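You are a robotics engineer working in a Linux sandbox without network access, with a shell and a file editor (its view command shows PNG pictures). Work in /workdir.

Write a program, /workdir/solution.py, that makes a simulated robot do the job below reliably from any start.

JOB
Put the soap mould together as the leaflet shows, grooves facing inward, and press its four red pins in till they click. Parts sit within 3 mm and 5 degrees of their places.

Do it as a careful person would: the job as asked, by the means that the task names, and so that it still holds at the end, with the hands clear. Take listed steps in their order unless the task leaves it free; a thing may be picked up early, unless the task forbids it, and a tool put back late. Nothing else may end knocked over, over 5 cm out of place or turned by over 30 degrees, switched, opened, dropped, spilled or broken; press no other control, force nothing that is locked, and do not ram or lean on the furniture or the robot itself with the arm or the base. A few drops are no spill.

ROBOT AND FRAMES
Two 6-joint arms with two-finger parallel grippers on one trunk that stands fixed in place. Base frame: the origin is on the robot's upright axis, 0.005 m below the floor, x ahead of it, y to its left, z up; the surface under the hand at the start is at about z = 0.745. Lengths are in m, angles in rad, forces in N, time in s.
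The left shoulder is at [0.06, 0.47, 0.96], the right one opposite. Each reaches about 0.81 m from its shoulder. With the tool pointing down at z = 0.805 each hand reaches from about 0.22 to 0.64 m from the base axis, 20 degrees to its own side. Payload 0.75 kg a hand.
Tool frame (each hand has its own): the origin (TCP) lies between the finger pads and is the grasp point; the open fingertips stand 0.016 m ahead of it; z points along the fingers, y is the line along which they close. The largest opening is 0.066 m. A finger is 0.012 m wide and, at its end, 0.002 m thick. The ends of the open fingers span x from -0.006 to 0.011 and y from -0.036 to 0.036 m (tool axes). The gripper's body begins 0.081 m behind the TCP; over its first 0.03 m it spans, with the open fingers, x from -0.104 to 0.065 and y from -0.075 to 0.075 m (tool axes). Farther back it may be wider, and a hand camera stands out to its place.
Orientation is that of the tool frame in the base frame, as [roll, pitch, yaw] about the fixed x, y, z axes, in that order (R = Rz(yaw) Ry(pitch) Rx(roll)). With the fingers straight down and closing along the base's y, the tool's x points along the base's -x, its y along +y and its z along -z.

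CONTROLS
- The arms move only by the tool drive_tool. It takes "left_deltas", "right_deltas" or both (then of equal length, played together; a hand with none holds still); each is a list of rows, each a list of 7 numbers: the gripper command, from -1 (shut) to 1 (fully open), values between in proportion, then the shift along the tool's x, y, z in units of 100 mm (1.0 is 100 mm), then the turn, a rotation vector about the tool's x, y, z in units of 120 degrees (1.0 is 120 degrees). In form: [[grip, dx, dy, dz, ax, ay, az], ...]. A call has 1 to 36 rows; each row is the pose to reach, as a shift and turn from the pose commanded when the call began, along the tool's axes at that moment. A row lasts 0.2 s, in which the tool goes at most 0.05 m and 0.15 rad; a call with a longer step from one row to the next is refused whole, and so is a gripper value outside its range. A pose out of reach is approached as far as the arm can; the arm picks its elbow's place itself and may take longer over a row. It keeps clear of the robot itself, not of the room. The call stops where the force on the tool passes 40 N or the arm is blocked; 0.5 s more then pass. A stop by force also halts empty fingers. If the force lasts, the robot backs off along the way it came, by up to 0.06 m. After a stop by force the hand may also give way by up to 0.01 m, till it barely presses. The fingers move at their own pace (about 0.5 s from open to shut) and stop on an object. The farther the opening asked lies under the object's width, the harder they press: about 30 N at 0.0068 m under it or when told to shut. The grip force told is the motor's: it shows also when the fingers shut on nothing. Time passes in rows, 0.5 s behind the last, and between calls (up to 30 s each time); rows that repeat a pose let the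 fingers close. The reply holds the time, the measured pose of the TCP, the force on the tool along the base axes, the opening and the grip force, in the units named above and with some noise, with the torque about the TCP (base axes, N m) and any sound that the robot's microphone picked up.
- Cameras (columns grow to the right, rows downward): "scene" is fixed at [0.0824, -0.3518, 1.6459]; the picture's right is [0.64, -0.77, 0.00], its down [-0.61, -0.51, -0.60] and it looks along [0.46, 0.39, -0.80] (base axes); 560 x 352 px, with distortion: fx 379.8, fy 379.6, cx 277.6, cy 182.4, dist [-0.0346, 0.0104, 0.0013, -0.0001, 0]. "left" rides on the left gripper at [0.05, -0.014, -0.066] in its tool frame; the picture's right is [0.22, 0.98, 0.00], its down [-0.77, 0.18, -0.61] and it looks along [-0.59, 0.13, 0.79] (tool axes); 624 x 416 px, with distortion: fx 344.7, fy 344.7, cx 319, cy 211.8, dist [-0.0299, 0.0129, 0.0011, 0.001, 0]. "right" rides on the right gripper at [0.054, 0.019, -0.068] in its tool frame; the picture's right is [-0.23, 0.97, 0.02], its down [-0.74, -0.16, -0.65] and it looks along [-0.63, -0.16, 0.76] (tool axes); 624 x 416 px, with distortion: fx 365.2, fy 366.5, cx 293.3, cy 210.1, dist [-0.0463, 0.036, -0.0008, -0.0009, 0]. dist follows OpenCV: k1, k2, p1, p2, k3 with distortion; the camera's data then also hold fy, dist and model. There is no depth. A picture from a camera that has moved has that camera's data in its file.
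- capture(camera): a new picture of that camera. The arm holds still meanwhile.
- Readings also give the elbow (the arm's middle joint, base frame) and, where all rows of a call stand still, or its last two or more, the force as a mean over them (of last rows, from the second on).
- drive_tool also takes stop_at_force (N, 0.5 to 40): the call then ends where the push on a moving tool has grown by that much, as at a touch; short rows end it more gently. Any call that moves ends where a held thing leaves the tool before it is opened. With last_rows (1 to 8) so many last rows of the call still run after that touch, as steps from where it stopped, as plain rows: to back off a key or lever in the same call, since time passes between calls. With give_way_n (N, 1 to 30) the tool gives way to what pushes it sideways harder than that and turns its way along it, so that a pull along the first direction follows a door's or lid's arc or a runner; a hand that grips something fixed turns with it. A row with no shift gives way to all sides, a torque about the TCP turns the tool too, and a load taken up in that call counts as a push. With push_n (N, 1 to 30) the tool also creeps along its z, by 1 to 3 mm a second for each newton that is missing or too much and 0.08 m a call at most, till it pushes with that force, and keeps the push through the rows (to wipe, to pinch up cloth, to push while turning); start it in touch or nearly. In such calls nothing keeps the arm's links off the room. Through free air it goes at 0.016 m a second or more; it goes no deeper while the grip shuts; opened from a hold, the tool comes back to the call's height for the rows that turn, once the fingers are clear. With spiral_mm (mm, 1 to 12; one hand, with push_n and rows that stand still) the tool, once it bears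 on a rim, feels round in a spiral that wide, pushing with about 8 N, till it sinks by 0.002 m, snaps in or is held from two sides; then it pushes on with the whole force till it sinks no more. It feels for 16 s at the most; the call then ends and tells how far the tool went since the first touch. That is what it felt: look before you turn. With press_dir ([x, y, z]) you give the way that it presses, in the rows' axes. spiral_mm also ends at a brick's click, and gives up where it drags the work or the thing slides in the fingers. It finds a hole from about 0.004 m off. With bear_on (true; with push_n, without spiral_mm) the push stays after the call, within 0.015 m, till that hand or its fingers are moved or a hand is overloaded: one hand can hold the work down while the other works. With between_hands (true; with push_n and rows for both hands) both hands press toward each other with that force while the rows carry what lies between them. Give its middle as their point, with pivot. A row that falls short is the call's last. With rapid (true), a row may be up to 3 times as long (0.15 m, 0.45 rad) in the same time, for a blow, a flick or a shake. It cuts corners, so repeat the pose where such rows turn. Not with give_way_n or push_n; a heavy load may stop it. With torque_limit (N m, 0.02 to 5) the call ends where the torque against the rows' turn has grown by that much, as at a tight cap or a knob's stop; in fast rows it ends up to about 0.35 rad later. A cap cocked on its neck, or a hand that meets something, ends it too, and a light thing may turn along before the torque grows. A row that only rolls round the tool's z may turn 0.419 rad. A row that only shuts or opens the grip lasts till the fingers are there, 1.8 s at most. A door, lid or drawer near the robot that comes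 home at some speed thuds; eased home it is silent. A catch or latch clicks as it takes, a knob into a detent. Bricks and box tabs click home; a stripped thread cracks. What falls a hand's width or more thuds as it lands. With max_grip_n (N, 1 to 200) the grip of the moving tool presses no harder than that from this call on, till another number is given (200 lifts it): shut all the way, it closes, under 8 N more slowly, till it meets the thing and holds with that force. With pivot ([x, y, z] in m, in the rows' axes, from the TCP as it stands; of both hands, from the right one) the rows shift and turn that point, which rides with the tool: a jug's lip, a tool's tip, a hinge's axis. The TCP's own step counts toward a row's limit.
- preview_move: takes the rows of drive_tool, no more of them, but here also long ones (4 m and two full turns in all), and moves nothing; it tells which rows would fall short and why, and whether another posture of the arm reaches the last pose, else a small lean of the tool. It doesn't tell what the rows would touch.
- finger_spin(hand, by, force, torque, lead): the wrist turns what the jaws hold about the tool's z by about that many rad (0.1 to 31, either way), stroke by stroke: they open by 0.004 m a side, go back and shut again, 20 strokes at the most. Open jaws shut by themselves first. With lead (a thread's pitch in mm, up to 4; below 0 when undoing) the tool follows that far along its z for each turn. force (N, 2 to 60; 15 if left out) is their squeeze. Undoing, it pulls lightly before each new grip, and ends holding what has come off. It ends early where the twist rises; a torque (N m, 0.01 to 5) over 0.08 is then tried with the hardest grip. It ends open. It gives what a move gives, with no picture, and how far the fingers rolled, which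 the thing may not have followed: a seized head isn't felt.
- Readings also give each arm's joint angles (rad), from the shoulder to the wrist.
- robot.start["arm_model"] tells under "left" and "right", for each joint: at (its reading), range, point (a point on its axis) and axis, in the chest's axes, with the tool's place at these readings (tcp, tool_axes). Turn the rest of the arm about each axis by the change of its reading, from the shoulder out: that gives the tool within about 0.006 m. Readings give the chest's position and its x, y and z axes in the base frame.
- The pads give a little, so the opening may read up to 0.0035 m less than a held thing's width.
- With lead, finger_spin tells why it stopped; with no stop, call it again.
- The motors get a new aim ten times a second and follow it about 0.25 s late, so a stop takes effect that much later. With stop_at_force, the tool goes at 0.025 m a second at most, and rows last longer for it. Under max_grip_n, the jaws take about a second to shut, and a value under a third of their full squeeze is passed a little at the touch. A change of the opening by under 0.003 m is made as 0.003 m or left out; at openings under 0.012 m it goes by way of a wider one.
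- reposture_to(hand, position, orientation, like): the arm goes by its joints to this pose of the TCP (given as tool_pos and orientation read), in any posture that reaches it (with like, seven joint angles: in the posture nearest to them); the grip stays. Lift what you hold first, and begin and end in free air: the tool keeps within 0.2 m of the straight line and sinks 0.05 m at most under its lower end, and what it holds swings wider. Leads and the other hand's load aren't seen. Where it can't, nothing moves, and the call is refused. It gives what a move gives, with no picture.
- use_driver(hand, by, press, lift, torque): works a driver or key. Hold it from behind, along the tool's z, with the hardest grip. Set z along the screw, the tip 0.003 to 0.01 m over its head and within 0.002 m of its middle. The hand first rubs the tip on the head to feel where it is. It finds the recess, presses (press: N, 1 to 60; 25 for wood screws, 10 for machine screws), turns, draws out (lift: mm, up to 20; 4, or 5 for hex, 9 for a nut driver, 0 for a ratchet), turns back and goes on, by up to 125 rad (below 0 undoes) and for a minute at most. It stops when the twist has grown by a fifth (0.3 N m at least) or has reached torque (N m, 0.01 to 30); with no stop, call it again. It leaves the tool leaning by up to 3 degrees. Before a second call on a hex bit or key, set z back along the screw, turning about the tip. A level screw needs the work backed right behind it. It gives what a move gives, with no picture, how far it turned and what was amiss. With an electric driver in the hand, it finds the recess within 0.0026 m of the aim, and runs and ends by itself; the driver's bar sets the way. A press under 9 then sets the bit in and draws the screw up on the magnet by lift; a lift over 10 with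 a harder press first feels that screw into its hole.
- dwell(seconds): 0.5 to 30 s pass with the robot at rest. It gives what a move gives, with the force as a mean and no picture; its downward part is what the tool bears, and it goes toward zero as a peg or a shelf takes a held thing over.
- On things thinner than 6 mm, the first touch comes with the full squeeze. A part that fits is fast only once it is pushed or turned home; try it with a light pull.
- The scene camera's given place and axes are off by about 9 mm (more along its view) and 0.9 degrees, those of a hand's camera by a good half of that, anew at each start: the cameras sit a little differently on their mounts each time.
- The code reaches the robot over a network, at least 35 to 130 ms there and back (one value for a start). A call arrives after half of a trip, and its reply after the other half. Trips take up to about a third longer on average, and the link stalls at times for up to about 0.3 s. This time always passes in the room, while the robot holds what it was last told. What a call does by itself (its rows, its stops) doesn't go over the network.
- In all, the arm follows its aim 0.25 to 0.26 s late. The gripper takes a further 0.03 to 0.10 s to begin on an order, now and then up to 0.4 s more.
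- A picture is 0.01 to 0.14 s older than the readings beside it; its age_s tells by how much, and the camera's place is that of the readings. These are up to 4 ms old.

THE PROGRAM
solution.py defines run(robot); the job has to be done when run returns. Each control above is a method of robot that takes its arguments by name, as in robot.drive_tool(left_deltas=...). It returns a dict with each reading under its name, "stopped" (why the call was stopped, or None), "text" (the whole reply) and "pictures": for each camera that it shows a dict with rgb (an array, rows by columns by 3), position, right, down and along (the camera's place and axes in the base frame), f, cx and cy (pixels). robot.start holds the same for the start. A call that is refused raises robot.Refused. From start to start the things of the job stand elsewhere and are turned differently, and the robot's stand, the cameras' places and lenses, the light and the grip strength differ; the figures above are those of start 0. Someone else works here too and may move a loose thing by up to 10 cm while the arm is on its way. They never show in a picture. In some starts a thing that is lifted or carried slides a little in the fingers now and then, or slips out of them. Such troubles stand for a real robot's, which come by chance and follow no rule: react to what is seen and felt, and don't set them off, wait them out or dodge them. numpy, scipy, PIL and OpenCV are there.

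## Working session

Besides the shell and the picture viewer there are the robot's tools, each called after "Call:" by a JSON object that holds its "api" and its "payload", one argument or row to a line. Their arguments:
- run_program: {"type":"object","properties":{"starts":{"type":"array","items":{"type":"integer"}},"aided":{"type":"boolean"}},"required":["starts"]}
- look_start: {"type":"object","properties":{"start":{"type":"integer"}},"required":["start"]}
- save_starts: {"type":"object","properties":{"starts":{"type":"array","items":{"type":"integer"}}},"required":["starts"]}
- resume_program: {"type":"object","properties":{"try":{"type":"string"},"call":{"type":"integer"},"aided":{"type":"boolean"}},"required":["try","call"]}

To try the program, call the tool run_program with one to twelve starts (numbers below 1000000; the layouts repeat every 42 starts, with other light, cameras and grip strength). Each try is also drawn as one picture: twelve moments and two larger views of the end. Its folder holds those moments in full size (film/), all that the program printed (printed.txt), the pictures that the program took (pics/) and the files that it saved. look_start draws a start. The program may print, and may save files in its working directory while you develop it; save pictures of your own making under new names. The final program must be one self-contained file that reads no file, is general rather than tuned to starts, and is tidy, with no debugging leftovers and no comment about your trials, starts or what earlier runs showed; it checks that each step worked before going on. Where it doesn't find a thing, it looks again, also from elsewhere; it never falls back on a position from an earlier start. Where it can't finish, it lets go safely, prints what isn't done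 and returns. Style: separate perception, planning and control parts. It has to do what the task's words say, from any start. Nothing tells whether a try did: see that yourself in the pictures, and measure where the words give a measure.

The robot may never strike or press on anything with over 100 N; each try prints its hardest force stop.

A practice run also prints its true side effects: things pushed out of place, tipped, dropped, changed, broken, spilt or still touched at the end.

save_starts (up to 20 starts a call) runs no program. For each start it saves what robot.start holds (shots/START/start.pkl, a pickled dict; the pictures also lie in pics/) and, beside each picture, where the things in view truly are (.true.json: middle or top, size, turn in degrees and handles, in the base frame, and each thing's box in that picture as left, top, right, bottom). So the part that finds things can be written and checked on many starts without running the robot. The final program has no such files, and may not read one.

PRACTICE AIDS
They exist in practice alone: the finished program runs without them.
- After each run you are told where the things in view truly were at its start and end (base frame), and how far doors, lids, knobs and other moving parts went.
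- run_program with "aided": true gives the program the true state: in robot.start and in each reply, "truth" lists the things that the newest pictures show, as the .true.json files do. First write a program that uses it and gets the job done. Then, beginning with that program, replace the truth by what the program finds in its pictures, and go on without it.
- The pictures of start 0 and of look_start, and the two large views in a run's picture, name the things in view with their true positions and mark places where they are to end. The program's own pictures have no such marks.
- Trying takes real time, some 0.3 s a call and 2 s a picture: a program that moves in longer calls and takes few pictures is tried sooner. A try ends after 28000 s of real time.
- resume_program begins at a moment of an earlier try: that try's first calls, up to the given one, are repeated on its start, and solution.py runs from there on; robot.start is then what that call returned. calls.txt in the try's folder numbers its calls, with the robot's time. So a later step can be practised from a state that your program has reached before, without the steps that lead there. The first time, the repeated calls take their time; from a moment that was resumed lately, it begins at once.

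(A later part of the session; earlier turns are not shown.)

View /workdir/tmp/m.png

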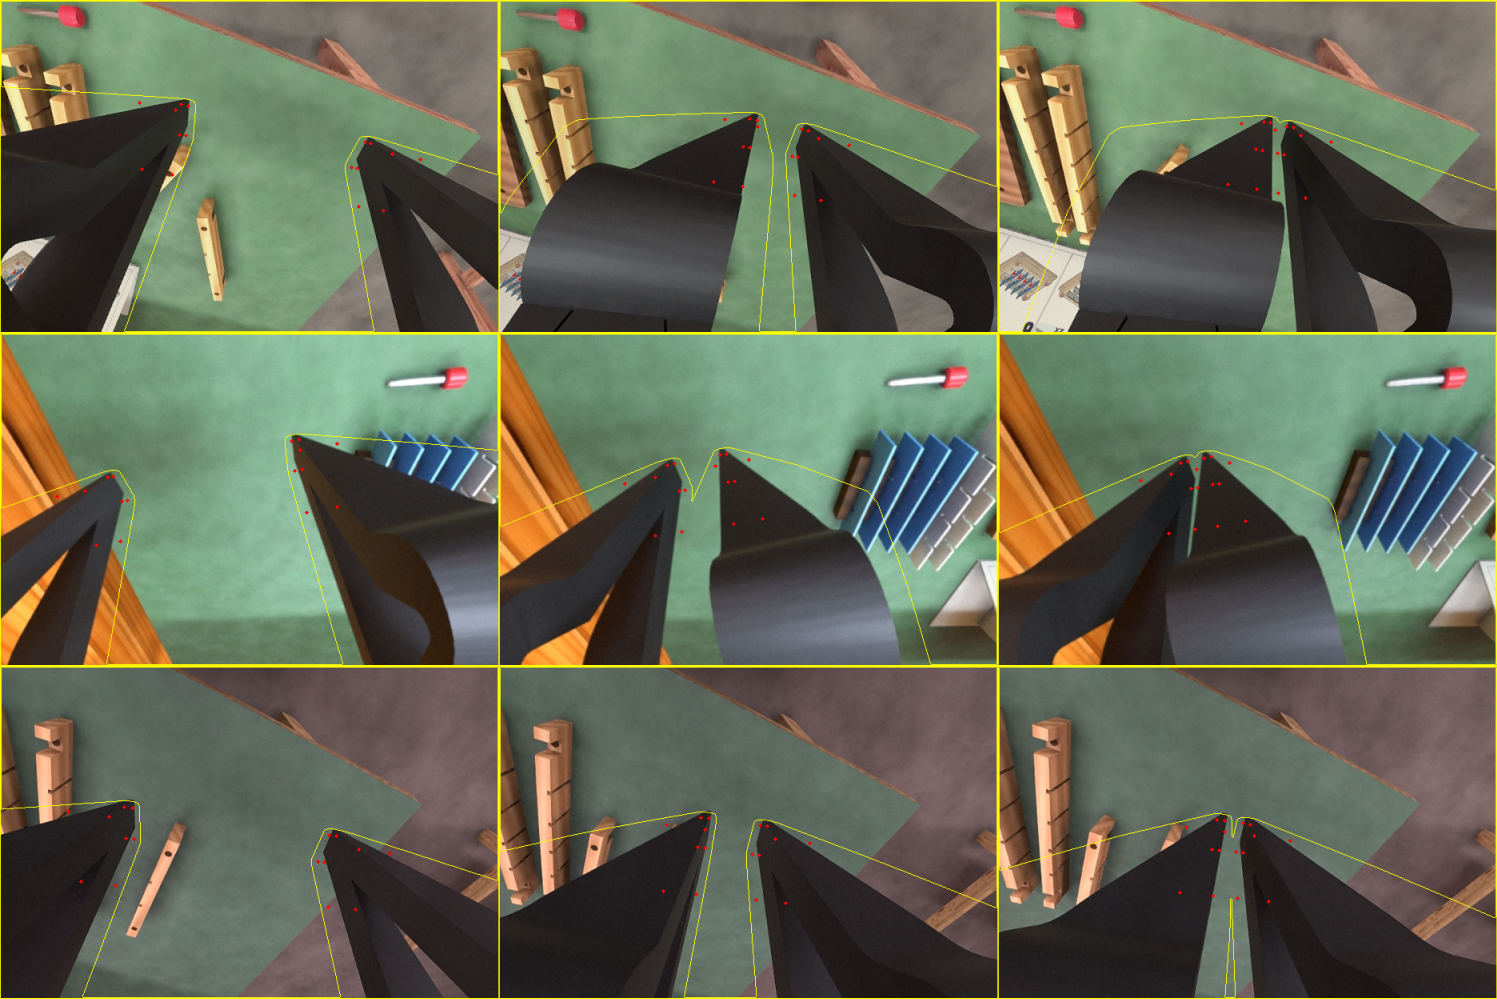

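```bash
cd /workdir; ls -la . src dev tools runs; wc -l src/*
```

```text
.:
total 48
drwxr-xr-x 10 agent agent 4096 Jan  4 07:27 .
drwxr-xr-x 22 root  root  4096 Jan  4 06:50 ..
drwxr-xr-x  3 agent agent 4096 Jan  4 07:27 dev
drwxr-xr-x  2 agent agent 4096 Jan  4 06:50 pics
drwxr-xr-x 12 agent agent 4096 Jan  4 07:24 runs
drwxr-xr-x 22 agent agent 4096 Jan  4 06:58 shots
-rw-r--r--  1 agent agent 1516 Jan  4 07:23 solution.py
drwxr-xr-x  2 agent agent 4096 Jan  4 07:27 src
drwxr-xr-x  3 agent agent 4096 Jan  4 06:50 start0
drwxr-xr-x  2 agent agent 4096 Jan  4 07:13 tmp
drwxr-xr-x  2 agent agent 4096 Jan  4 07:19 tools

dev:
total 72
drwxr-xr-x  3 agent agent  4096 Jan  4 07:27 .
drwxr-xr-x 10 agent agent  4096 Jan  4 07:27 ..
drwxr-xr-x  2 agent agent  4096 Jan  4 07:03 __pycache__
-rw-r--r--  1 agent agent  1471 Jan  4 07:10 cal1.py
-rw-r--r--  1 agent agent  4050 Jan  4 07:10 cal2.py
-rw-r--r--  1 agent agent  2020 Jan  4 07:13 cal3.py
-rw-r--r--  1 agent agent  1221 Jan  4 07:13 cal4.py
-rw-r--r--  1 agent agent  1406 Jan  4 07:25 grip1.py
-rw-r--r--  1 agent agent  4235 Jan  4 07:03 kin.py
-rw-r--r--  1 agent agent  1113 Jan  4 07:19 step1.py
-rw-r--r--  1 agent agent  1425 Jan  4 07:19 step2.py
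-rw-r--r--  1 agent agent  1473 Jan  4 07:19 step3.py
-rw-r--r--  1 agent agent   630 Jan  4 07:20 step4.py
-rw-r--r--  1 agent agent  1322 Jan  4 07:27 t_mask.py
-rw-r--r--  1 agent agent 10355 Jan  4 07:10 vis.py

runs:
total 48
drwxr-xr-x 12 agent agent 4096 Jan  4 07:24 .
drwxr-xr-x 10 agent agent 4096 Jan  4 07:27 ..
drwxr-xr-x  3 agent agent 4096 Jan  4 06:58 002_start1
drwxr-xr-x  4 agent agent 4096 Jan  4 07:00 003_start0
drwxr-xr-x  4 agent agent 4096 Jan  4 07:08 004_start0
drwxr-xr-x  4 agent agent 4096 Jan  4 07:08 004_start12
drwxr-xr-x  4 agent agent 4096 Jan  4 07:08 004_start2
drwxr-xr-x  4 agent agent 4096 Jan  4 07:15 005_start0
drwxr-xr-x  4 agent agent 4096 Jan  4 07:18 006_start0
drwxr-xr-x  4 agent agent 4096 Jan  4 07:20 007_start0
drwxr-xr-x  4 agent agent 4096 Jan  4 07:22 008_start0
drwxr-xr-x  4 agent agent 4096 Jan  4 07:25 009_start0

src:
total 52
drwxr-xr-x  2 agent agent  4096 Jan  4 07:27 .
drwxr-xr-x 10 agent agent  4096 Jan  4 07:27 ..
-rw-r--r--  1 agent agent  4120 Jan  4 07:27 a_geometry.py
-rw-r--r--  1 agent agent  5898 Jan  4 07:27 b_robot.py
-rw-r--r--  1 agent agent 10353 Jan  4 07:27 c_parts.py
-rw-r--r--  1 agent agent 13538 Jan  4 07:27 d_vision.py

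tools:
total 24
drwxr-xr-x  2 agent agent 4096 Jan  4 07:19 .
drwxr-xr-x 10 agent agent 4096 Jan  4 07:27 ..
-rw-r--r--  1 agent agent 1795 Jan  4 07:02 layout.py
-rw-r--r--  1 agent agent  626 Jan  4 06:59 mont.py
-rw-r--r--  1 agent agent  873 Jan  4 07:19 plot.py
-rw-r--r--  1 agent agent  391 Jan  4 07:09 sheet.py
  112 src/a_geometry.py
  113 src/b_robot.py
  209 src/c_parts.py
  261 src/d_vision.py
  695 total
```

```bash
cd /workdir; cat src/a_geometry.py src/b_robot.py
```

```text
"""Assembles the soap mould: long walls, short walls, pins, long dividers, short dividers.

Both arms are first calibrated on pictures of the mould's base. One hand then carries each part,
by way of the table or of the other hand where reach demands it, while the free hand's camera
watches it into its place.

Sections: geometry, models, perception, planning, control, and the job itself.
"""
import itertools
from dataclasses import dataclass

import cv2
import numpy as np
from scipy.optimize import least_squares
from scipy.spatial.transform import Rotation

MM = 1e-3
DEG = np.pi / 180
SIDES = ("left", "right")


class Setback(Exception):
    """A step did not work out; the caller may look again and retry."""


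# ==================================================================================================
# Geometry: poses are 4 x 4 matrices; a twist is a shift and a rotation vector along the base axes
# ==================================================================================================

def frame(rotation=np.eye(3), position=(0, 0, 0)):
    rotation, position = np.asarray(rotation), np.asarray(position)
    pose = np.zeros(np.broadcast_shapes(rotation.shape[:-2], position.shape[:-1]) + (4, 4))
    pose[..., :3, :3], pose[..., :3, 3], pose[..., 3, 3] = rotation, position, 1
    return pose


def shift(x=0.0, y=0.0, z=0.0):
    return frame(position=np.stack(np.broadcast_arrays(x, y, z), -1))


def turn(axis, angle):
    i, j = {"x": (1, 2), "y": (2, 0), "z": (0, 1)}[axis]
    pose = np.zeros(np.shape(angle) + (4, 4)) + np.eye(4)
    pose[..., i, i] = pose[..., j, j] = np.cos(angle)
    pose[..., j, i], pose[..., i, j] = np.sin(angle), -np.sin(angle)
    return pose


def inverse(pose):
    back = np.swapaxes(pose[..., :3, :3], -1, -2)
    return frame(back, -(back @ pose[..., :3, 3:])[..., 0])


def apply(pose, points):
    """Points (n x 3, or a single one) carried by a pose or by each of a stack of poses."""
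    points = np.asarray(points, float)
    if points.ndim == 1:
        return pose[..., :3, :3] @ points + pose[..., :3, 3]
    return points @ np.swapaxes(pose[..., :3, :3], -1, -2) + pose[..., None, :3, 3]


def nudge(pose, twist):
    """The pose shifted, and turned about its own origin, by a twist."""
    twist = np.asarray(twist, float)
    spin = Rotation.from_rotvec(twist[..., 3:]).as_matrix()
    return frame(spin @ pose[..., :3, :3], pose[..., :3, 3] + twist[..., :3])


def offset(pose, origin):
    """The twist that nudges origin to pose."""
    spin = Rotation.from_matrix(pose[..., :3, :3] @ np.swapaxes(origin[..., :3, :3], -1, -2))
    return np.concatenate([pose[..., :3, 3] - origin[..., :3, 3], spin.as_rotvec()], -1)


def length(vectors):
    return np.linalg.norm(vectors, axis=-1)


def unit(vectors):
    return vectors / (length(vectors)[..., None] + 1e-12)


def grid(*axes):
    """All combinations of the given values, one to a row."""
    return np.stack(np.meshgrid(*axes, indexing="ij"), -1).reshape(-1, len(axes))


def span(reach, step):
    """Evenly spaced values from -reach to reach, with 0 among them."""
    count = int(round(reach / step))
    return np.arange(-count, count + 1) * step


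def yaw_of(pose):
    return np.arctan2(pose[..., 1, 0], pose[..., 0, 0])


def box_distance(points, low, high):
    """Signed distance of points from an axis-aligned box."""
    beyond = np.maximum(low - points, points - high)
    x, y, z = beyond[..., 0], beyond[..., 1], beyond[..., 2]
    outside = np.sqrt(np.maximum(x, 0) ** 2 + np.maximum(y, 0) ** 2 + np.maximum(z, 0) ** 2)
    return outside + np.minimum(np.maximum(np.maximum(x, y), z), 0)


def box_entry(origin, rays, low, high):
    """How far rays go till they enter an axis-aligned box (inf if never), and the same per axis."""
    a, b = (low - origin) / rays, (high - origin) / rays
    near, far = np.minimum(a, b), np.maximum(a, b)
    enter = np.maximum(np.maximum(near[..., 0], near[..., 1]), near[..., 2])
    leave = np.minimum(np.minimum(far[..., 0], far[..., 1]), far[..., 2])
    return np.where((enter < leave) & (leave > 0), enter, np.inf), near
# ==================================================================================================
# Models: the arms and hands
# ==================================================================================================

SHOULDER = {"left": (0.06, 0.47, 0.96), "right": (0.06, -0.47, 0.96)}
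UPPER_ARM, ELBOW_CRANK, FOREARM, WRIST_TO_TCP = 0.30585, 0.19595, 0.3, 0.1998
JOINT_LOW = np.array([-1.9, -1.0, 0.5, -2.4, 0.28, -2.97])  # well off the ends and singularities
JOINT_HIGH = np.array([1.9, 1.17, 2.6, 2.4, 2.12, 2.97])
FINGERTIP = 0.016  # ahead of the TCP
FULL_OPENING = 0.066

# Expected size of the errors that calibration finds: joint zeros, shoulder mount, camera mount.
ERROR_SPREAD = np.array([0.012] * 3 + [0.035] * 3 + [0.005, 0.005, 0.002, 0.004, 0.004]
                        + [0.005] * 3 + [0.005] * 3)

# Cross-sections of a finger: z, half width, inner face, outer face (from the edge of the opening).
FINGER = np.array([[16, 6, 0, 2.5], [0, 12, 1, 11], [-20, 20, 2.5, 21], [-42, 29, 4, 29],
                   [-55, 28, 5, 28], [-62, 20, 5, 27], [-73, 20, 5, 27]]) * MM
# Balls (x, y, z, radius) round the gripper's rail, its motor, the wrist and the spare camera.
HAND_BALLS = np.array(
    [[x, y, -85, 19] for x in (-14, 12) for y in (-62, -37, -12, 12, 37, 62)]
    + [[-14, 0, -116, 32], [0, 0, -155, 42], [0, 0, -200, 40], [-55, 0, -125, 18]]
    + [[x, y, z, 17] for x, z in ((-103, -112), (-82, -121)) for y in (-11, 11)]) * MM


def link_frames(joints):
    """The frames of the six joints and of the TCP, from the shoulder."""
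    q = np.moveaxis(np.asarray(joints), -1, 0)
    steps = (turn("z", q[0]), turn("y", q[1] + ELBOW_CRANK),
             shift(z=UPPER_ARM) @ turn("y", q[2] - ELBOW_CRANK), shift(z=FOREARM) @ turn("z", q[3]),
             turn("y", q[4]), turn("z", q[5]), shift(z=WRIST_TO_TCP))
    return list(itertools.accumulate(steps, np.matmul))


def solve_joints(tcp):
    """Elbow-up joint angles for TCP poses from the shoulder; the arm is straight where too short."""
    wrist = tcp[..., :3, 3] - WRIST_TO_TCP * tcp[..., :3, 2]
    x, y, z = np.moveaxis(wrist, -1, 0)
    cosine = (x * x + y * y + z * z - UPPER_ARM ** 2 - FOREARM ** 2) / (2 * UPPER_ARM * FOREARM)
    waist, bend = np.arctan2(y, x), np.arccos(np.clip(cosine, -1, 1))
    lean = (np.arctan2(np.hypot(x, y), z)
            - np.arctan2(FOREARM * np.sin(bend), UPPER_ARM + FOREARM * np.cos(bend)))
    rest = turn("y", -lean - bend) @ turn("z", -waist) @ tcp
    return np.stack([waist, lean - ELBOW_CRANK, bend + ELBOW_CRANK,
                     np.arctan2(rest[..., 1, 2], rest[..., 0, 2]),
                     np.arccos(np.clip(rest[..., 2, 2], -1, 1)),
                     np.arctan2(rest[..., 2, 1], -rest[..., 2, 0])], -1)


def joint_margin(joints):
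    """How far the tightest joint lies inside its working range."""
    return np.minimum(joints - JOINT_LOW, JOINT_HIGH - joints).min(-1)


def finger_points(opening, heights):
    """Points on the edges of the two fingers (2 x n x 3) at these heights along the tool's z."""
    half, inner, outer = (np.interp(-heights, -FINGER[:, 0], FINGER[:, k]) for k in (1, 2, 3))
    points = np.concatenate([np.c_[x, y + opening / 2, heights]
                             for x in (-half, half) for y in (inner, outer)])
    return np.array([points, points * [1, -1, 1]])


class Arm:
    """What is known of one arm: its calibration and its present posture."""

    def __init__(self, side, eye):
        self.side = side
        self.nominal_eye = eye
        self.joints = np.zeros(6)
        self.opening = FULL_OPENING
        self.set_errors(np.zeros(len(ERROR_SPREAD)))

    def set_errors(self, errors):
        self.errors = errors
        self.mount = nudge(shift(*SHOULDER[self.side]), np.r_[errors[6:11], 0])
        self.eye = nudge(self.nominal_eye, errors[11:])

    def tool(self, joints=None):
        """Where the TCP truly is at these joint readings."""
        joints = self.joints if joints is None else joints
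        return self.mount @ link_frames(joints + self.errors[:6])[-1]

    def camera(self, joints=None):
        return self.tool(joints) @ self.eye

    def solve(self, tool):
        return solve_joints(inverse(self.mount) @ tool) - self.errors[:6]

    def jacobian(self, point):
        """The twist (6 x 6, about a point) that each joint gives in the present posture."""
        links = self.mount @ np.array(link_frames(self.joints + self.errors[:6])[:6])
        axes = links[range(6), :3, [2, 1, 1, 2, 1, 2]]
        return np.c_[np.cross(axes, point - links[:, :3, 3]), axes].T

    def hand_balls(self, opening):
        """Balls (x, y, z, radius) round the hand, in the tool's frame; the fingers' come first."""
        tips = finger_points(opening, np.array([16, 10, 4, -4, -13, -23, -33, -44]) * MM)
        camera = np.r_[apply(self.eye, [0, 0, -0.012]), 0.016]
        return np.vstack([np.pad(tips.reshape(-1, 3), ((0, 0), (0, 1))), camera, HAND_BALLS])

    def balls(self, joints=None, opening=None):
        """Centres and radii of coarse balls round the whole arm, in one posture or in many."""
        joints = self.joints if joints is None else joints
        opening = self.opening if opening is None else opening
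        fingers = np.array([[0, 4, 9, 9], [0, 9, -8, 16], [-10, 15, -34, 20], [10, 15, -34, 20],
                            [0, 16, -58, 26]]) * MM + [0, opening / 2, 0, 0]
        body = self.hand_balls(opening)
        hand = np.vstack([fingers, fingers * [1, -1, 1, 1], body[body[:, 3] > 0]])
        links = link_frames(joints + self.errors[:6])
        forearm = np.outer(np.linspace(0, 0.85 * FOREARM, 7), [0, 0, 1])
        centres = np.concatenate([apply(self.mount @ links[-1], hand[:, :3]),
                                  apply(self.mount @ links[2], forearm)], -2)
        return centres, np.r_[hand[:, 3], [0.045] * len(forearm)]
```

```bash
cd /workdir; cat src/c_parts.py src/d_vision.py
```

```text
# ==================================================================================================
# Models: the kit. Measures are in mm; all of them scale together by a factor that is measured.
# A flat part has x along it, z up and its origin under its middle; a wall's grooves face +y.
# A pin has its origin at its point and z toward its head.
# ==================================================================================================

BOARD, LINER = (287.4, 222.3, 16.75), (212.0, 148.6, 3.9)
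CORNER_X, CORNER_Y = 114.0, 82.3  # the pins' holes
WALL_THICKNESS, WALL_HEIGHT = 15.3, 41.8
NOTCH_WIDTH, NOTCH_DEPTH = 17.15, 21.5
GROOVE_WIDTH, GROOVE_DEPTH = 4.4, 3.83
LONG_GROOVES, SHORT_GROOVES = (-64.5, -21.5, 21.5, 64.5), (-25.4, 25.4)
DIVIDER_THICKNESS, DIVIDER_HEIGHT, SLOT_WIDTH, SLOT_DEPTH = 3.0, 36.9, 3.6, 19.3
PIN_LENGTH, PIN_RADIUS, HEAD_LENGTH, HEAD_RADIUS = 70.0, 3.35, 18.3, 9.55
BLOCK, HOLDER = (172.3, 34.3, 32.0), (176.3, 95.6, 18.6)
HOLDER_PITCH, HOLDER_FLOOR = 28.75, 9.0

COLOURS = {"mat": (95, 140, 105), "wall": (230, 170, 105), "board": (185, 128, 90),
           "white": (235, 235, 232), "blue": (95, 160, 215), "red": (220, 50, 60),
           "steel": (190, 185, 180), "block": (125, 90, 70), "holder": (80, 60, 52),
           "hole": (45, 30, 20)}
MATERIAL = {name: index for index, name in enumerate(COLOURS)}
UNPAINTED = -1


def edge_samples(points, tangents, weight, paint=UNPAINTED):
    """Rows of point, tangent, weight, and the material that is known to lie on the left."""
    rows = np.empty((len(points), 8))
    rows[:, :3], rows[:, 3:6], rows[:, 6], rows[:, 7] = points * MM, tangents, weight, paint
    return rows


def circle(count):
    """Radial and tangential unit vectors round the z axis."""
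    spokes = turn("z", np.arange(count) * 2 * np.pi / count)
    return spokes[:, :3, 0], spokes[:, :3, 1]


class Shape:
    """A rigid shape: boxes that fill it, and sample points on its edges."""

    def __init__(self):
        self.boxes = np.empty((0, 2, 3))
        self.materials = np.empty(0, int)
        self.samples = np.empty((0, 8))

    def outline(self, eye):
        """The edge samples that may show from this point of view."""
        return self.samples

    def add_box(self, low, high, material):
        self.boxes = np.concatenate([self.boxes, np.array([[low, high]]) * MM])
        self.materials = np.append(self.materials, MATERIAL[material])
        self.low, self.high = self.boxes[:, 0].min(0), self.boxes[:, 1].max(0)

    def add_edge(self, start, end, weight, trim):
        size, along = length(end - start), unit(end - start)
        trim = min(trim, size / 2)
        count = max(1, round((size - 2 * trim) / (1.2 if size < 6 else 2 if size < 20 else 4)))
        places = trim + (np.arange(count) + 0.5) / count * (size - 2 * trim)
        self.samples = np.r_[self.samples, edge_samples(start + np.outer(places, along), along, weight)]

    def add_holes(self, centres, radius):
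        radial, tangent = circle(14)
        rims = [edge_samples(c + radius * radial, tangent, 1.5, MATERIAL["hole"]) for c in centres]
        self.samples = np.vstack([self.samples, *rims])
        return self

    def add_solid(self, size, material, cuts=(), floor=0.0, trim=1.0, top=1.0, foot=0.3, upright=1.0):
        """A block less some box-shaped cuts; top, foot and upright weigh its kinds of edges."""
        low = np.array([-size[0] / 2, -size[1] / 2, floor])
        bounds = np.clip(np.reshape([(low, low + size), *cuts], (-1, 3)), low, low + size)
        planes = [np.unique(column) for column in bounds.T]
        middles = np.stack(np.meshgrid(*[(p[1:] + p[:-1]) / 2 for p in planes], indexing="ij"), -1)
        filled = np.ones(middles.shape[:3], bool)
        for cut_low, cut_high in cuts:
            filled &= ~((middles > cut_low) & (middles < cut_high)).all(-1)
        for i, layer in enumerate(filled):
            j, k = np.nonzero(layer)
            self.add_box((planes[0][i], planes[1][j.min()], planes[2][k.min()]),
                         (planes[0][i + 1], planes[1][j.max() + 1], planes[2][k.max() + 1]), material)
        for axis in range(3):
            cells = np.moveaxis(np.pad(filled, 1), axis, 2).astype(int)
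            convex = cells[1:, 1:] + cells[:-1, 1:] + cells[1:, :-1] + cells[:-1, :-1] == 1
            ends = np.argwhere(np.diff(convex, axis=2))
            ends = np.insert(ends[:, :2], axis, ends[:, 2], axis=1)
            for start, end in np.stack([planes[k][ends[:, k]] for k in range(3)], -1).reshape(-1, 2, 3):
                weight = upright if axis == 2 else foot if start[2] == floor else top
                if weight:
                    self.add_edge(start, end, weight, trim)
        return self


class PinShape(Shape):
    """A round pin, whose outline depends on the point of view."""

    def __init__(self):
        super().__init__()
        neck, head = PIN_LENGTH - HEAD_LENGTH, 0.95 * HEAD_RADIUS
        self.add_box((-PIN_RADIUS, -PIN_RADIUS, 0), (PIN_RADIUS, PIN_RADIUS, neck), "steel")
        self.add_box((-head, -head, neck), (head, head, PIN_LENGTH), "red")

    def outline(self, eye):
        eye, neck, up = eye / MM, PIN_LENGTH - HEAD_LENGTH, np.array([0, 0, 1.0])
        facing = unit(eye * [1, 1, 0])
        rows = []
        for sign in (-1, 1):
            aside = sign * np.cross(up, facing)
            shaft = PIN_RADIUS * aside + np.outer(np.arange(6, neck - 1, 1.5), up)
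            to_head, rays = (neck + HEAD_LENGTH / 2) * up - shaft, unit(eye - shaft)
            clear = length(np.cross(to_head, rays)) > 1.3 * HEAD_RADIUS
            rows.append(edge_samples(shaft[clear], sign * up, 1.0, MATERIAL["steel"]))
            flank = HEAD_RADIUS * aside + np.outer(np.arange(neck + 3, PIN_LENGTH - 3, 1.2), up)
            rows.append(edge_samples(flank, sign * up, 1.0, MATERIAL["red"]))
        radial, tangent = circle(32)
        for height, sign in ((neck + 0.7, -1), (PIN_LENGTH - 1.0, 1)):
            rim = (HEAD_RADIUS - 0.9) * radial + height * up
            cap_shows = sign * (eye[2] - height) > 0
            shows = (radial @ facing) * (-1 if cap_shows else 1) > 0.5
            if sign < 0:
                shows &= np.abs(radial @ facing) < 0.9
            rows.append(edge_samples(rim[shows], tangent[shows] * sign * (1 if cap_shows else -1),
                                     0.7, MATERIAL["red"]))
        return np.vstack(rows)


def wall_shape(size, corner, grooves, notch_up):
    cuts = [((x - GROOVE_WIDTH / 2, WALL_THICKNESS / 2 - GROOVE_DEPTH, -1),
             (x + GROOVE_WIDTH / 2, 99, 99)) for x in grooves]
    bottom, top = (WALL_HEIGHT - NOTCH_DEPTH, 99) if notch_up else (-1, NOTCH_DEPTH)
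    cuts += [((x - NOTCH_WIDTH / 2, -99, bottom), (x + NOTCH_WIDTH / 2, 99, top))
             for x in (-corner, corner)]
    shape = Shape().add_solid((size, WALL_THICKNESS, WALL_HEIGHT), "wall", cuts)
    return shape.add_holes(grid((-corner, corner), [0], [bottom if notch_up else WALL_HEIGHT]), 4.3)


def divider_shape(size, material, slots, slots_up):
    bottom, top = (DIVIDER_HEIGHT - SLOT_DEPTH, 99) if slots_up else (-1, SLOT_DEPTH)
    cuts = [((x - SLOT_WIDTH / 2, -99, bottom), (x + SLOT_WIDTH / 2, 99, top)) for x in slots]
    return Shape().add_solid((size, DIVIDER_THICKNESS, DIVIDER_HEIGHT), material, cuts)


SHAPES = {
    "base": Shape().add_solid(BOARD, "board", trim=8, top=0.6, foot=0.25, upright=0)
                   .add_solid(LINER, "white", floor=BOARD[2], trim=3, foot=0, upright=0)
                   .add_holes(grid((-CORNER_X, CORNER_X), (-CORNER_Y, CORNER_Y), [BOARD[2]]), 4.0),
    "long wall": wall_shape(270.0, CORNER_X, LONG_GROOVES, True),
    "short wall": wall_shape(206.5, CORNER_Y, SHORT_GROOVES, False),
    "long divider": divider_shape(218.2, "white", LONG_GROOVES, True),
    "short divider": divider_shape(154.9, "blue", SHORT_GROOVES, False),
    "pin": PinShape(),
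    "block": Shape().add_solid(BLOCK, "block", trim=4, upright=0)
                    .add_holes(grid(LONG_GROOVES, [0], [BLOCK[2]]), 4.15),
    "holder": Shape().add_solid(HOLDER, "holder", trim=4, top=0.5, foot=0.15, upright=0),
}


def seat(x, y, z, degrees=0):
    return shift(x * MM, y * MM, z * MM) @ turn("z", degrees * DEG)


# Where the parts belong on the base, in the leaflet's order. The base's +y points away from the robot.
SEATS = {
    "long wall": [seat(0, CORNER_Y, BOARD[2], 180), seat(0, -CORNER_Y, BOARD[2])],
    "short wall": [seat(CORNER_X, 0, BOARD[2], 90), seat(-CORNER_X, 0, BOARD[2], -90)],
    "pin": [seat(x, y, BOARD[2] + WALL_HEIGHT + HEAD_LENGTH - PIN_LENGTH)
            for y in (CORNER_Y, -CORNER_Y) for x in (-CORNER_X, CORNER_X)],
    "long divider": [seat(0, y, BOARD[2] + LINER[2]) for y in SHORT_GROOVES[::-1]],
    "short divider": [seat(x, 0, BOARD[2] + LINER[2], 90) for x in LONG_GROOVES],
}


class Part:
    """One thing on the table, where it is believed to be."""

    def __init__(self, kind, pose, scale):
        self.kind, self.pose, self.scale = kind, pose, scale
        self.seat = None  # its index in SEATS once it is in the mould

    @property
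    def shape(self):
        return SHAPES[self.kind]

    @property
    def size(self):
        return (self.shape.high - self.shape.low) * self.scale

    @property
    def middle(self):
        return apply(self.pose, [0, 0, self.size[2] / 2])

    def balls(self):
        """Balls (x, y, z, radius) that roughly fill the part, in its own frame."""
        x, y, z = self.size
        if self.kind == "pin":
            shaft = [[0, 0, h, PIN_RADIUS] for h in range(3, 52, 8)]
            head = [0, 0, PIN_LENGTH - HEAD_LENGTH / 2, HEAD_RADIUS]
            return np.array(shaft + [head]) * MM * self.scale
        radius = min(y, z) / 2
        rows = [np.linspace(radius, side - radius, int((side - 2 * radius) / 0.014 + 1.9))
                for side in (x, y, z)]
        return grid(*rows, [radius]) - [x / 2, y / 2, 0, 0]

    def distance(self, points):
        """Signed distance of points from the part, leaving out its notches and grooves."""
        local = apply(inverse(self.pose), points) / self.scale
        shape = self.shape
        boxes = shape.boxes if len(shape.boxes) <= 2 else [(shape.low, shape.high)]
        return np.minimum.reduce([box_distance(local, *box) for box in boxes]) * self.scale
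# ==================================================================================================
# Perception: fitting the models' edges to pictures
# ==================================================================================================

# Log colour to brightness, red against green, and yellow against blue.
OPPONENT = np.array([[1 / 3, 1 / 3, 1 / 3], [1.2, -1.2, 0], [0.5, 0.5, -1]], np.float32)
# Passes of a fit: how many pixels to search across each edge, and the shrinking match widths.
FINE = ((5, (2, 1.5, 1)), (3, (1, 0.8, 0.8)))
WIDE = ((12, (6, 5, 4, 3, 2)),) + FINE
CAMERA_SLACK = (0.6 * MM, 0.002)  # how far a calibrated camera may be from where it is reckoned


def tone(rgb):
    return np.log(np.asarray(rgb, np.float32) + 12) @ OPPONENT.T


TONES = tone(list(COLOURS.values()))


def spread(position, angle):
    """Covariance of a twist that is equally unsure in all directions."""
    return np.diag([position ** 2] * 3 + [angle ** 2] * 3)


def flat_spread(position, yaw, height=0.05 * MM, tilt=1e-4):
    """Covariance of the twist of a thing that stands on a level surface."""
    return np.diag(np.square([position, position, height, tilt, tilt, yaw]))


def camera_pose(picture):
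    axes = np.array([picture["right"], picture["down"], picture["along"]]).T
    return frame(Rotation.from_matrix(axes).as_matrix(), picture["position"])


class View:
    """A picture with its camera's pose and a mask of where the robot hides the table."""

    def __init__(self, picture, arms, arm=None):
        self.rgb = np.ascontiguousarray(picture["rgb"], np.uint8)
        self.focal = np.array([picture["f"], picture.get("fy", picture["f"])])
        self.centre = np.array([picture["cx"], picture["cy"]])
        self.distortion = np.array(picture.get("dist", np.zeros(5)))
        self.arm = arm
        self.joints = arm.joints if arm else None
        self.pose = self.reckoned = arm.camera() if arm else camera_pose(picture)
        self.hidden = np.zeros(self.rgb.shape[:2], np.uint8)
        for each in arms:
            self.hide(each)
        self.hidden = cv2.dilate(self.hidden, np.ones((7, 7), np.uint8))
        self.hidden[:2] = self.hidden[-2:] = self.hidden[:, :2] = self.hidden[:, -2:] = 1

    def hide(self, arm):
        for finger in finger_points(arm.opening, np.linspace(FINGER[0, 0], FINGER[-1, 0], 40)):
            pixels, depth = self.project(apply(arm.tool(), finger))
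            if (depth > 0.004).sum() > 2:
                hull = cv2.convexHull(np.round(pixels[depth > 0.004]).astype(np.int32))
                cv2.fillConvexPoly(self.hidden, hull, 1)
                if arm is self.arm:
                    cv2.polylines(self.hidden, [hull], True, 1, 9)
        if arm is not self.arm:
            centres, radii = arm.balls()
            body = apply(inverse(arm.tool()), centres)[:, 2] < -0.065
            for pixel, depth, radius in zip(*self.project(centres[body]), radii[body]):
                if depth > radius:
                    size = 1.1 * radius * self.focal[0] / depth
                    cv2.circle(self.hidden, (int(pixel[0]), int(pixel[1])), int(size), 1, -1)

    def pixels(self, local):
        """Where points given in the camera's frame fall in the picture."""
        depth = np.maximum(local[..., 2], 1e-3)
        x, y = local[..., 0] / depth, local[..., 1] / depth
        k1, k2, p1, p2, k3 = self.distortion
        r = np.minimum(x * x + y * y, 1.8)
        gain, near = 1 + r * (k1 + r * (k2 + r * k3)), r < 1.8
        bent = np.stack([x * gain + near * (2 * p1 * x * y + p2 * (r + 2 * x * x)),
                         y * gain + near * (p1 * (r + 2 * y * y) + 2 * p2 * x * y)], -1)
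        return bent * self.focal + self.centre

    def project(self, points):
        local = (points - self.pose[:3, 3]) @ self.pose[:3, :3]
        return self.pixels(local), local[..., 2]

    def shows(self, pixels):
        rows, columns = self.hidden.shape
        u = np.clip(pixels[..., 0] + 0.5, 0, columns - 1).astype(int)
        v = np.clip(pixels[..., 1] + 0.5, 0, rows - 1).astype(int)
        return self.hidden[v, u] == 0

    def colours(self, pixels):
        return cv2.remap(self.rgb, pixels.astype(np.float32), None, cv2.INTER_LINEAR,
                         borderMode=cv2.BORDER_REPLICATE).astype(np.float32)


def cast_rays(eye, rays, parts):
    """How far each ray goes till it meets a part, and the tone expected there."""
    reach, tones = np.full(len(rays), np.inf), np.tile(TONES[MATERIAL["mat"]], (len(rays), 1))
    for part in parts:
        shape, axes = part.shape, part.pose[:3, :3]
        origin, local = (eye - part.pose[:3, 3]) @ axes / part.scale, rays @ axes / part.scale + 1e-12
        near = np.nonzero(box_entry(origin, local, shape.low, shape.high)[0] < reach)[0]
        if not len(near):
            continue
        entry, by_axis = box_entry(origin, local[near, None], shape.boxes[:, 0], shape.boxes[:, 1])
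        first = np.nonzero(entry.min(1) < reach[near])[0]
        box, hit = entry[first].argmin(1), near[first]
        reach[hit], axis = entry[first, box], by_axis[first, box].argmax(1)
        level = origin[axis] + local[hit, axis] * reach[hit]
        recessed = (level > shape.low[axis] + 1e-4) & (level < shape.high[axis] - 1e-4)
        tones[hit] = TONES[shape.materials[box]]
        tones[hit, 0] -= (np.abs(axes[2, axis]) < 0.6) * (0.5 + 0.35 * recessed)
    return reach, tones


class Trace:
    """A part's visible edge samples in one view, with the picture's edges found across them."""

    def __init__(self, view, part, scene, radius):
        self.view, self.part, self.radius = view, part, radius
        eye = view.pose[:3, 3]
        blockers = [p for p in scene if p is not part] + ([] if part.kind == "pin" else [part])
        rows = part.shape.outline(apply(inverse(part.pose), eye) / part.scale)
        points = apply(part.pose, rows[:, :3] * part.scale)
        pixels, depth = view.project(points)
        tangents, rays = rows[:, 3:6] @ part.pose[:3, :3].T, unit(points - eye)
        across = np.cross(tangents, rays)
        keep = np.nonzero(view.shows(pixels) & (depth > 0.02) & (length(across) > 0.25))[0]
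        if len(keep):
            keep = keep[cast_rays(eye, rays[keep], blockers)[0] > length(points[keep] - eye) - 0.6 * MM]
        self.count = len(keep)
        if not self.count:
            return
        rows, points, rays, across = rows[keep], points[keep], rays[keep], across[keep]
        aside = unit(across) * 1.5 / view.focal[0]
        left, right = np.split(cast_rays(eye, np.r_[rays + aside, rays - aside], blockers)[1], 2)
        paint = rows[:, 7].astype(int)
        left[paint != UNPAINTED] = TONES[paint[paint != UNPAINTED]]
        self.local, self.origin = rows[:, :3], pixels[keep]
        self.weight = rows[:, 6] * length(across) * (length(left - right) > 0.05)
        along = unit(view.project(points + 1e-4 * tangents[keep])[0] - self.origin)
        self.normal = np.c_[along[:, 1], -along[:, 0]]
        self.find_edges(along, unit(left - right), paint == MATERIAL["steel"])

    def find_edges(self, along, expected, mirroring):
        """Rates colour steps across each sample by how well they agree with the expected step."""
        steps = span(self.radius + 2, 0.5)
        line = self.origin[:, None] + self.normal[:, None] * steps[:, None]
        profile = sum(self.view.colours(line + k * along[:, None]) for k in (-0.8, 0, 0.8)) / 3
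        after, before = (profile[:, 4:] + profile[:, 3:-1]) / 2, (profile[:, :-4] + profile[:, 1:-3]) / 2
        change = (2 * (after - before) / (after + before + 24)) @ OPPONENT.T
        size = length(change) + 1e-6
        agreement = np.clip((np.einsum("ntc,nc->nt", change, expected) / size - 0.1) / 0.6, 0, 1)
        agreement[mirroring] = np.maximum(agreement[mirroring], 0.4)
        response = agreement * size ** 2 / (size ** 2 + 0.01) * self.view.shows(line[:, 2:-2])
        self.response = response[:, 1:-1]
        slope = length(after - before)
        a, b, c = slope[:, :-2], slope[:, 1:-1], slope[:, 2:]
        peak = (b > a) & (b >= c)
        place = np.where(peak, steps[3:-3] + 0.25 * (a - c) / np.minimum(a - 2 * b + c, -1e-6), 999)
        best = np.argsort(-self.response * peak, axis=1)[:, :4]
        self.strength = np.take_along_axis(self.response * peak, best, 1)
        self.place = np.take_along_axis(place, best, 1)

    def match(self, width):
        """Pairs each sample with an edge; gives the misses in pixels and how much each counts."""
        view = self.view
        self.points = apply(self.part.pose, self.local * self.part.scale)
        pixels, depth = view.project(self.points)
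        misses = ((pixels - self.origin) * self.normal).sum(1)[:, None] - self.place
        belief = self.strength * np.exp(-0.5 * np.minimum((misses / width) ** 2, 60))
        best = np.arange(self.count), belief.argmax(1)
        slant = (self.points - view.pose[:3, 3]) @ view.pose[:3, :2] / depth[:, None]
        pull = np.c_[self.normal, -(self.normal * slant).sum(1)] * (view.focal[0] / depth)[:, None]
        self.pull = pull @ view.pose[:3, :3].T
        return misses[best], self.weight * belief[best] ** 2 / (belief.sum(1) + 0.05)

    def slopes(self, pivot):
        """How the last misses change when the part moves by a twist about the pivot."""
        return np.c_[self.pull, np.cross(self.points - pivot, self.pull)]


def trace_all(views, parts, scene, radius):
    traces = (Trace(view, part, scene, radius) for view in views for part in parts)
    return [trace for trace in traces if trace.count]


@dataclass
class Fit:
    """How well the pictures bear out a fit."""
    traces: list
    information: np.ndarray  # from the pictures alone, on the twists of the groups, then the views

    def evidence(self, *parts):
        """The weight of the edge samples that were found, and of all that should show."""
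        traces = [t for t in self.traces if not parts or t.part in parts]
        return sum(t.match(1.0)[1].sum() for t in traces), sum(t.weight.sum() for t in traces)

    def quality(self, *parts):
        found, expected = self.evidence(*parts)
        return found / (expected + 5)


def fit(views, scene, groups=(), fixed=(), passes=FINE, slack=CAMERA_SLACK):
    """Adjusts the views' poses and those of some groups of parts until the edges agree.

    A group is a list of parts that move as one, with the covariance of its first part's twist.
    The fixed parts only serve to place the cameras; the scene's parts may hide others.
    """
    slot = {part: k for k, (parts, _) in enumerate(groups) for part in parts}
    movers = [parts[0] for parts, _ in groups] + list(views)
    homes = [parts[0].pose for parts, _ in groups] + [view.reckoned for view in views]
    priors = np.linalg.inv([covariance for _, covariance in groups] + [spread(*slack)] * len(views))
    blocks = np.arange(6 * len(movers)).reshape(-1, 6)
    for radius, widths in passes:
        traces = trace_all(views, [*slot, *fixed], scene, radius)
        for width in widths:
            normal, push = np.zeros((blocks.size, blocks.size)), np.zeros(blocks.size)
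            for trace in traces:
                miss, weight = trace.match(width)
                slopes, block = -trace.slopes(trace.view.pose[:3, 3]), blocks[movers.index(trace.view)]
                if trace.part in slot:
                    k = slot[trace.part]
                    slopes, block = np.c_[slopes, trace.slopes(movers[k].pose[:3, 3])], np.r_[block, blocks[k]]
                weighted = slopes.T * weight / width ** 2
                normal[np.ix_(block, block)] += weighted @ slopes
                push[block] -= weighted @ miss
            information = normal.copy()
            strays = offset(np.array([mover.pose for mover in movers]), np.array(homes))
            for block, prior, stray in zip(blocks, priors, strays):
                normal[np.ix_(block, block)] += prior
                push[block] -= prior @ stray
            twists = np.linalg.solve(normal, push).reshape(-1, 6)
            for (parts, _), twist in zip(groups, twists):
                move_together(parts, nudge(parts[0].pose, twist))
            for view, twist in zip(views, twists[len(groups):]):
                view.pose = nudge(view.pose, twist)
    return Fit(traces, information)


def move_together(parts, pose):
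    """Gives the first part this pose, and carries the others along."""
    motion = pose @ inverse(parts[0].pose)
    for part in parts[1:]:
        part.pose = motion @ part.pose
    parts[0].pose = pose


def best_twist(views, parts, scene, twists, pivot, radius, blur=2):
    """Of many small twists of some parts about a pivot, the one that lays most edges on edges."""
    traces = trace_all(views, parts, scene, radius)
    if not traces:
        return np.zeros(6)
    for trace in traces:
        trace.match(1.0)
    slopes = np.concatenate([trace.slopes(pivot) for trace in traces])
    response = np.concatenate([trace.response * trace.weight[:, None] for trace in traces])
    stride = 1 + len(slopes) * len(twists) // 4_000_000
    slopes, response = slopes[::stride], response[::stride].astype(np.float32)
    response = cv2.GaussianBlur(cv2.dilate(response, np.ones((1, 2 * blur + 1))), (4 * blur + 1, 1), blur)
    response[:, [0, -1]] = 0
    column = np.clip(2 * (twists @ slopes.T + radius) + 0.5, 0, response.shape[1] - 1).astype(np.int16)
    return twists[response[np.arange(len(slopes)), column].sum(1).argmax()]
```

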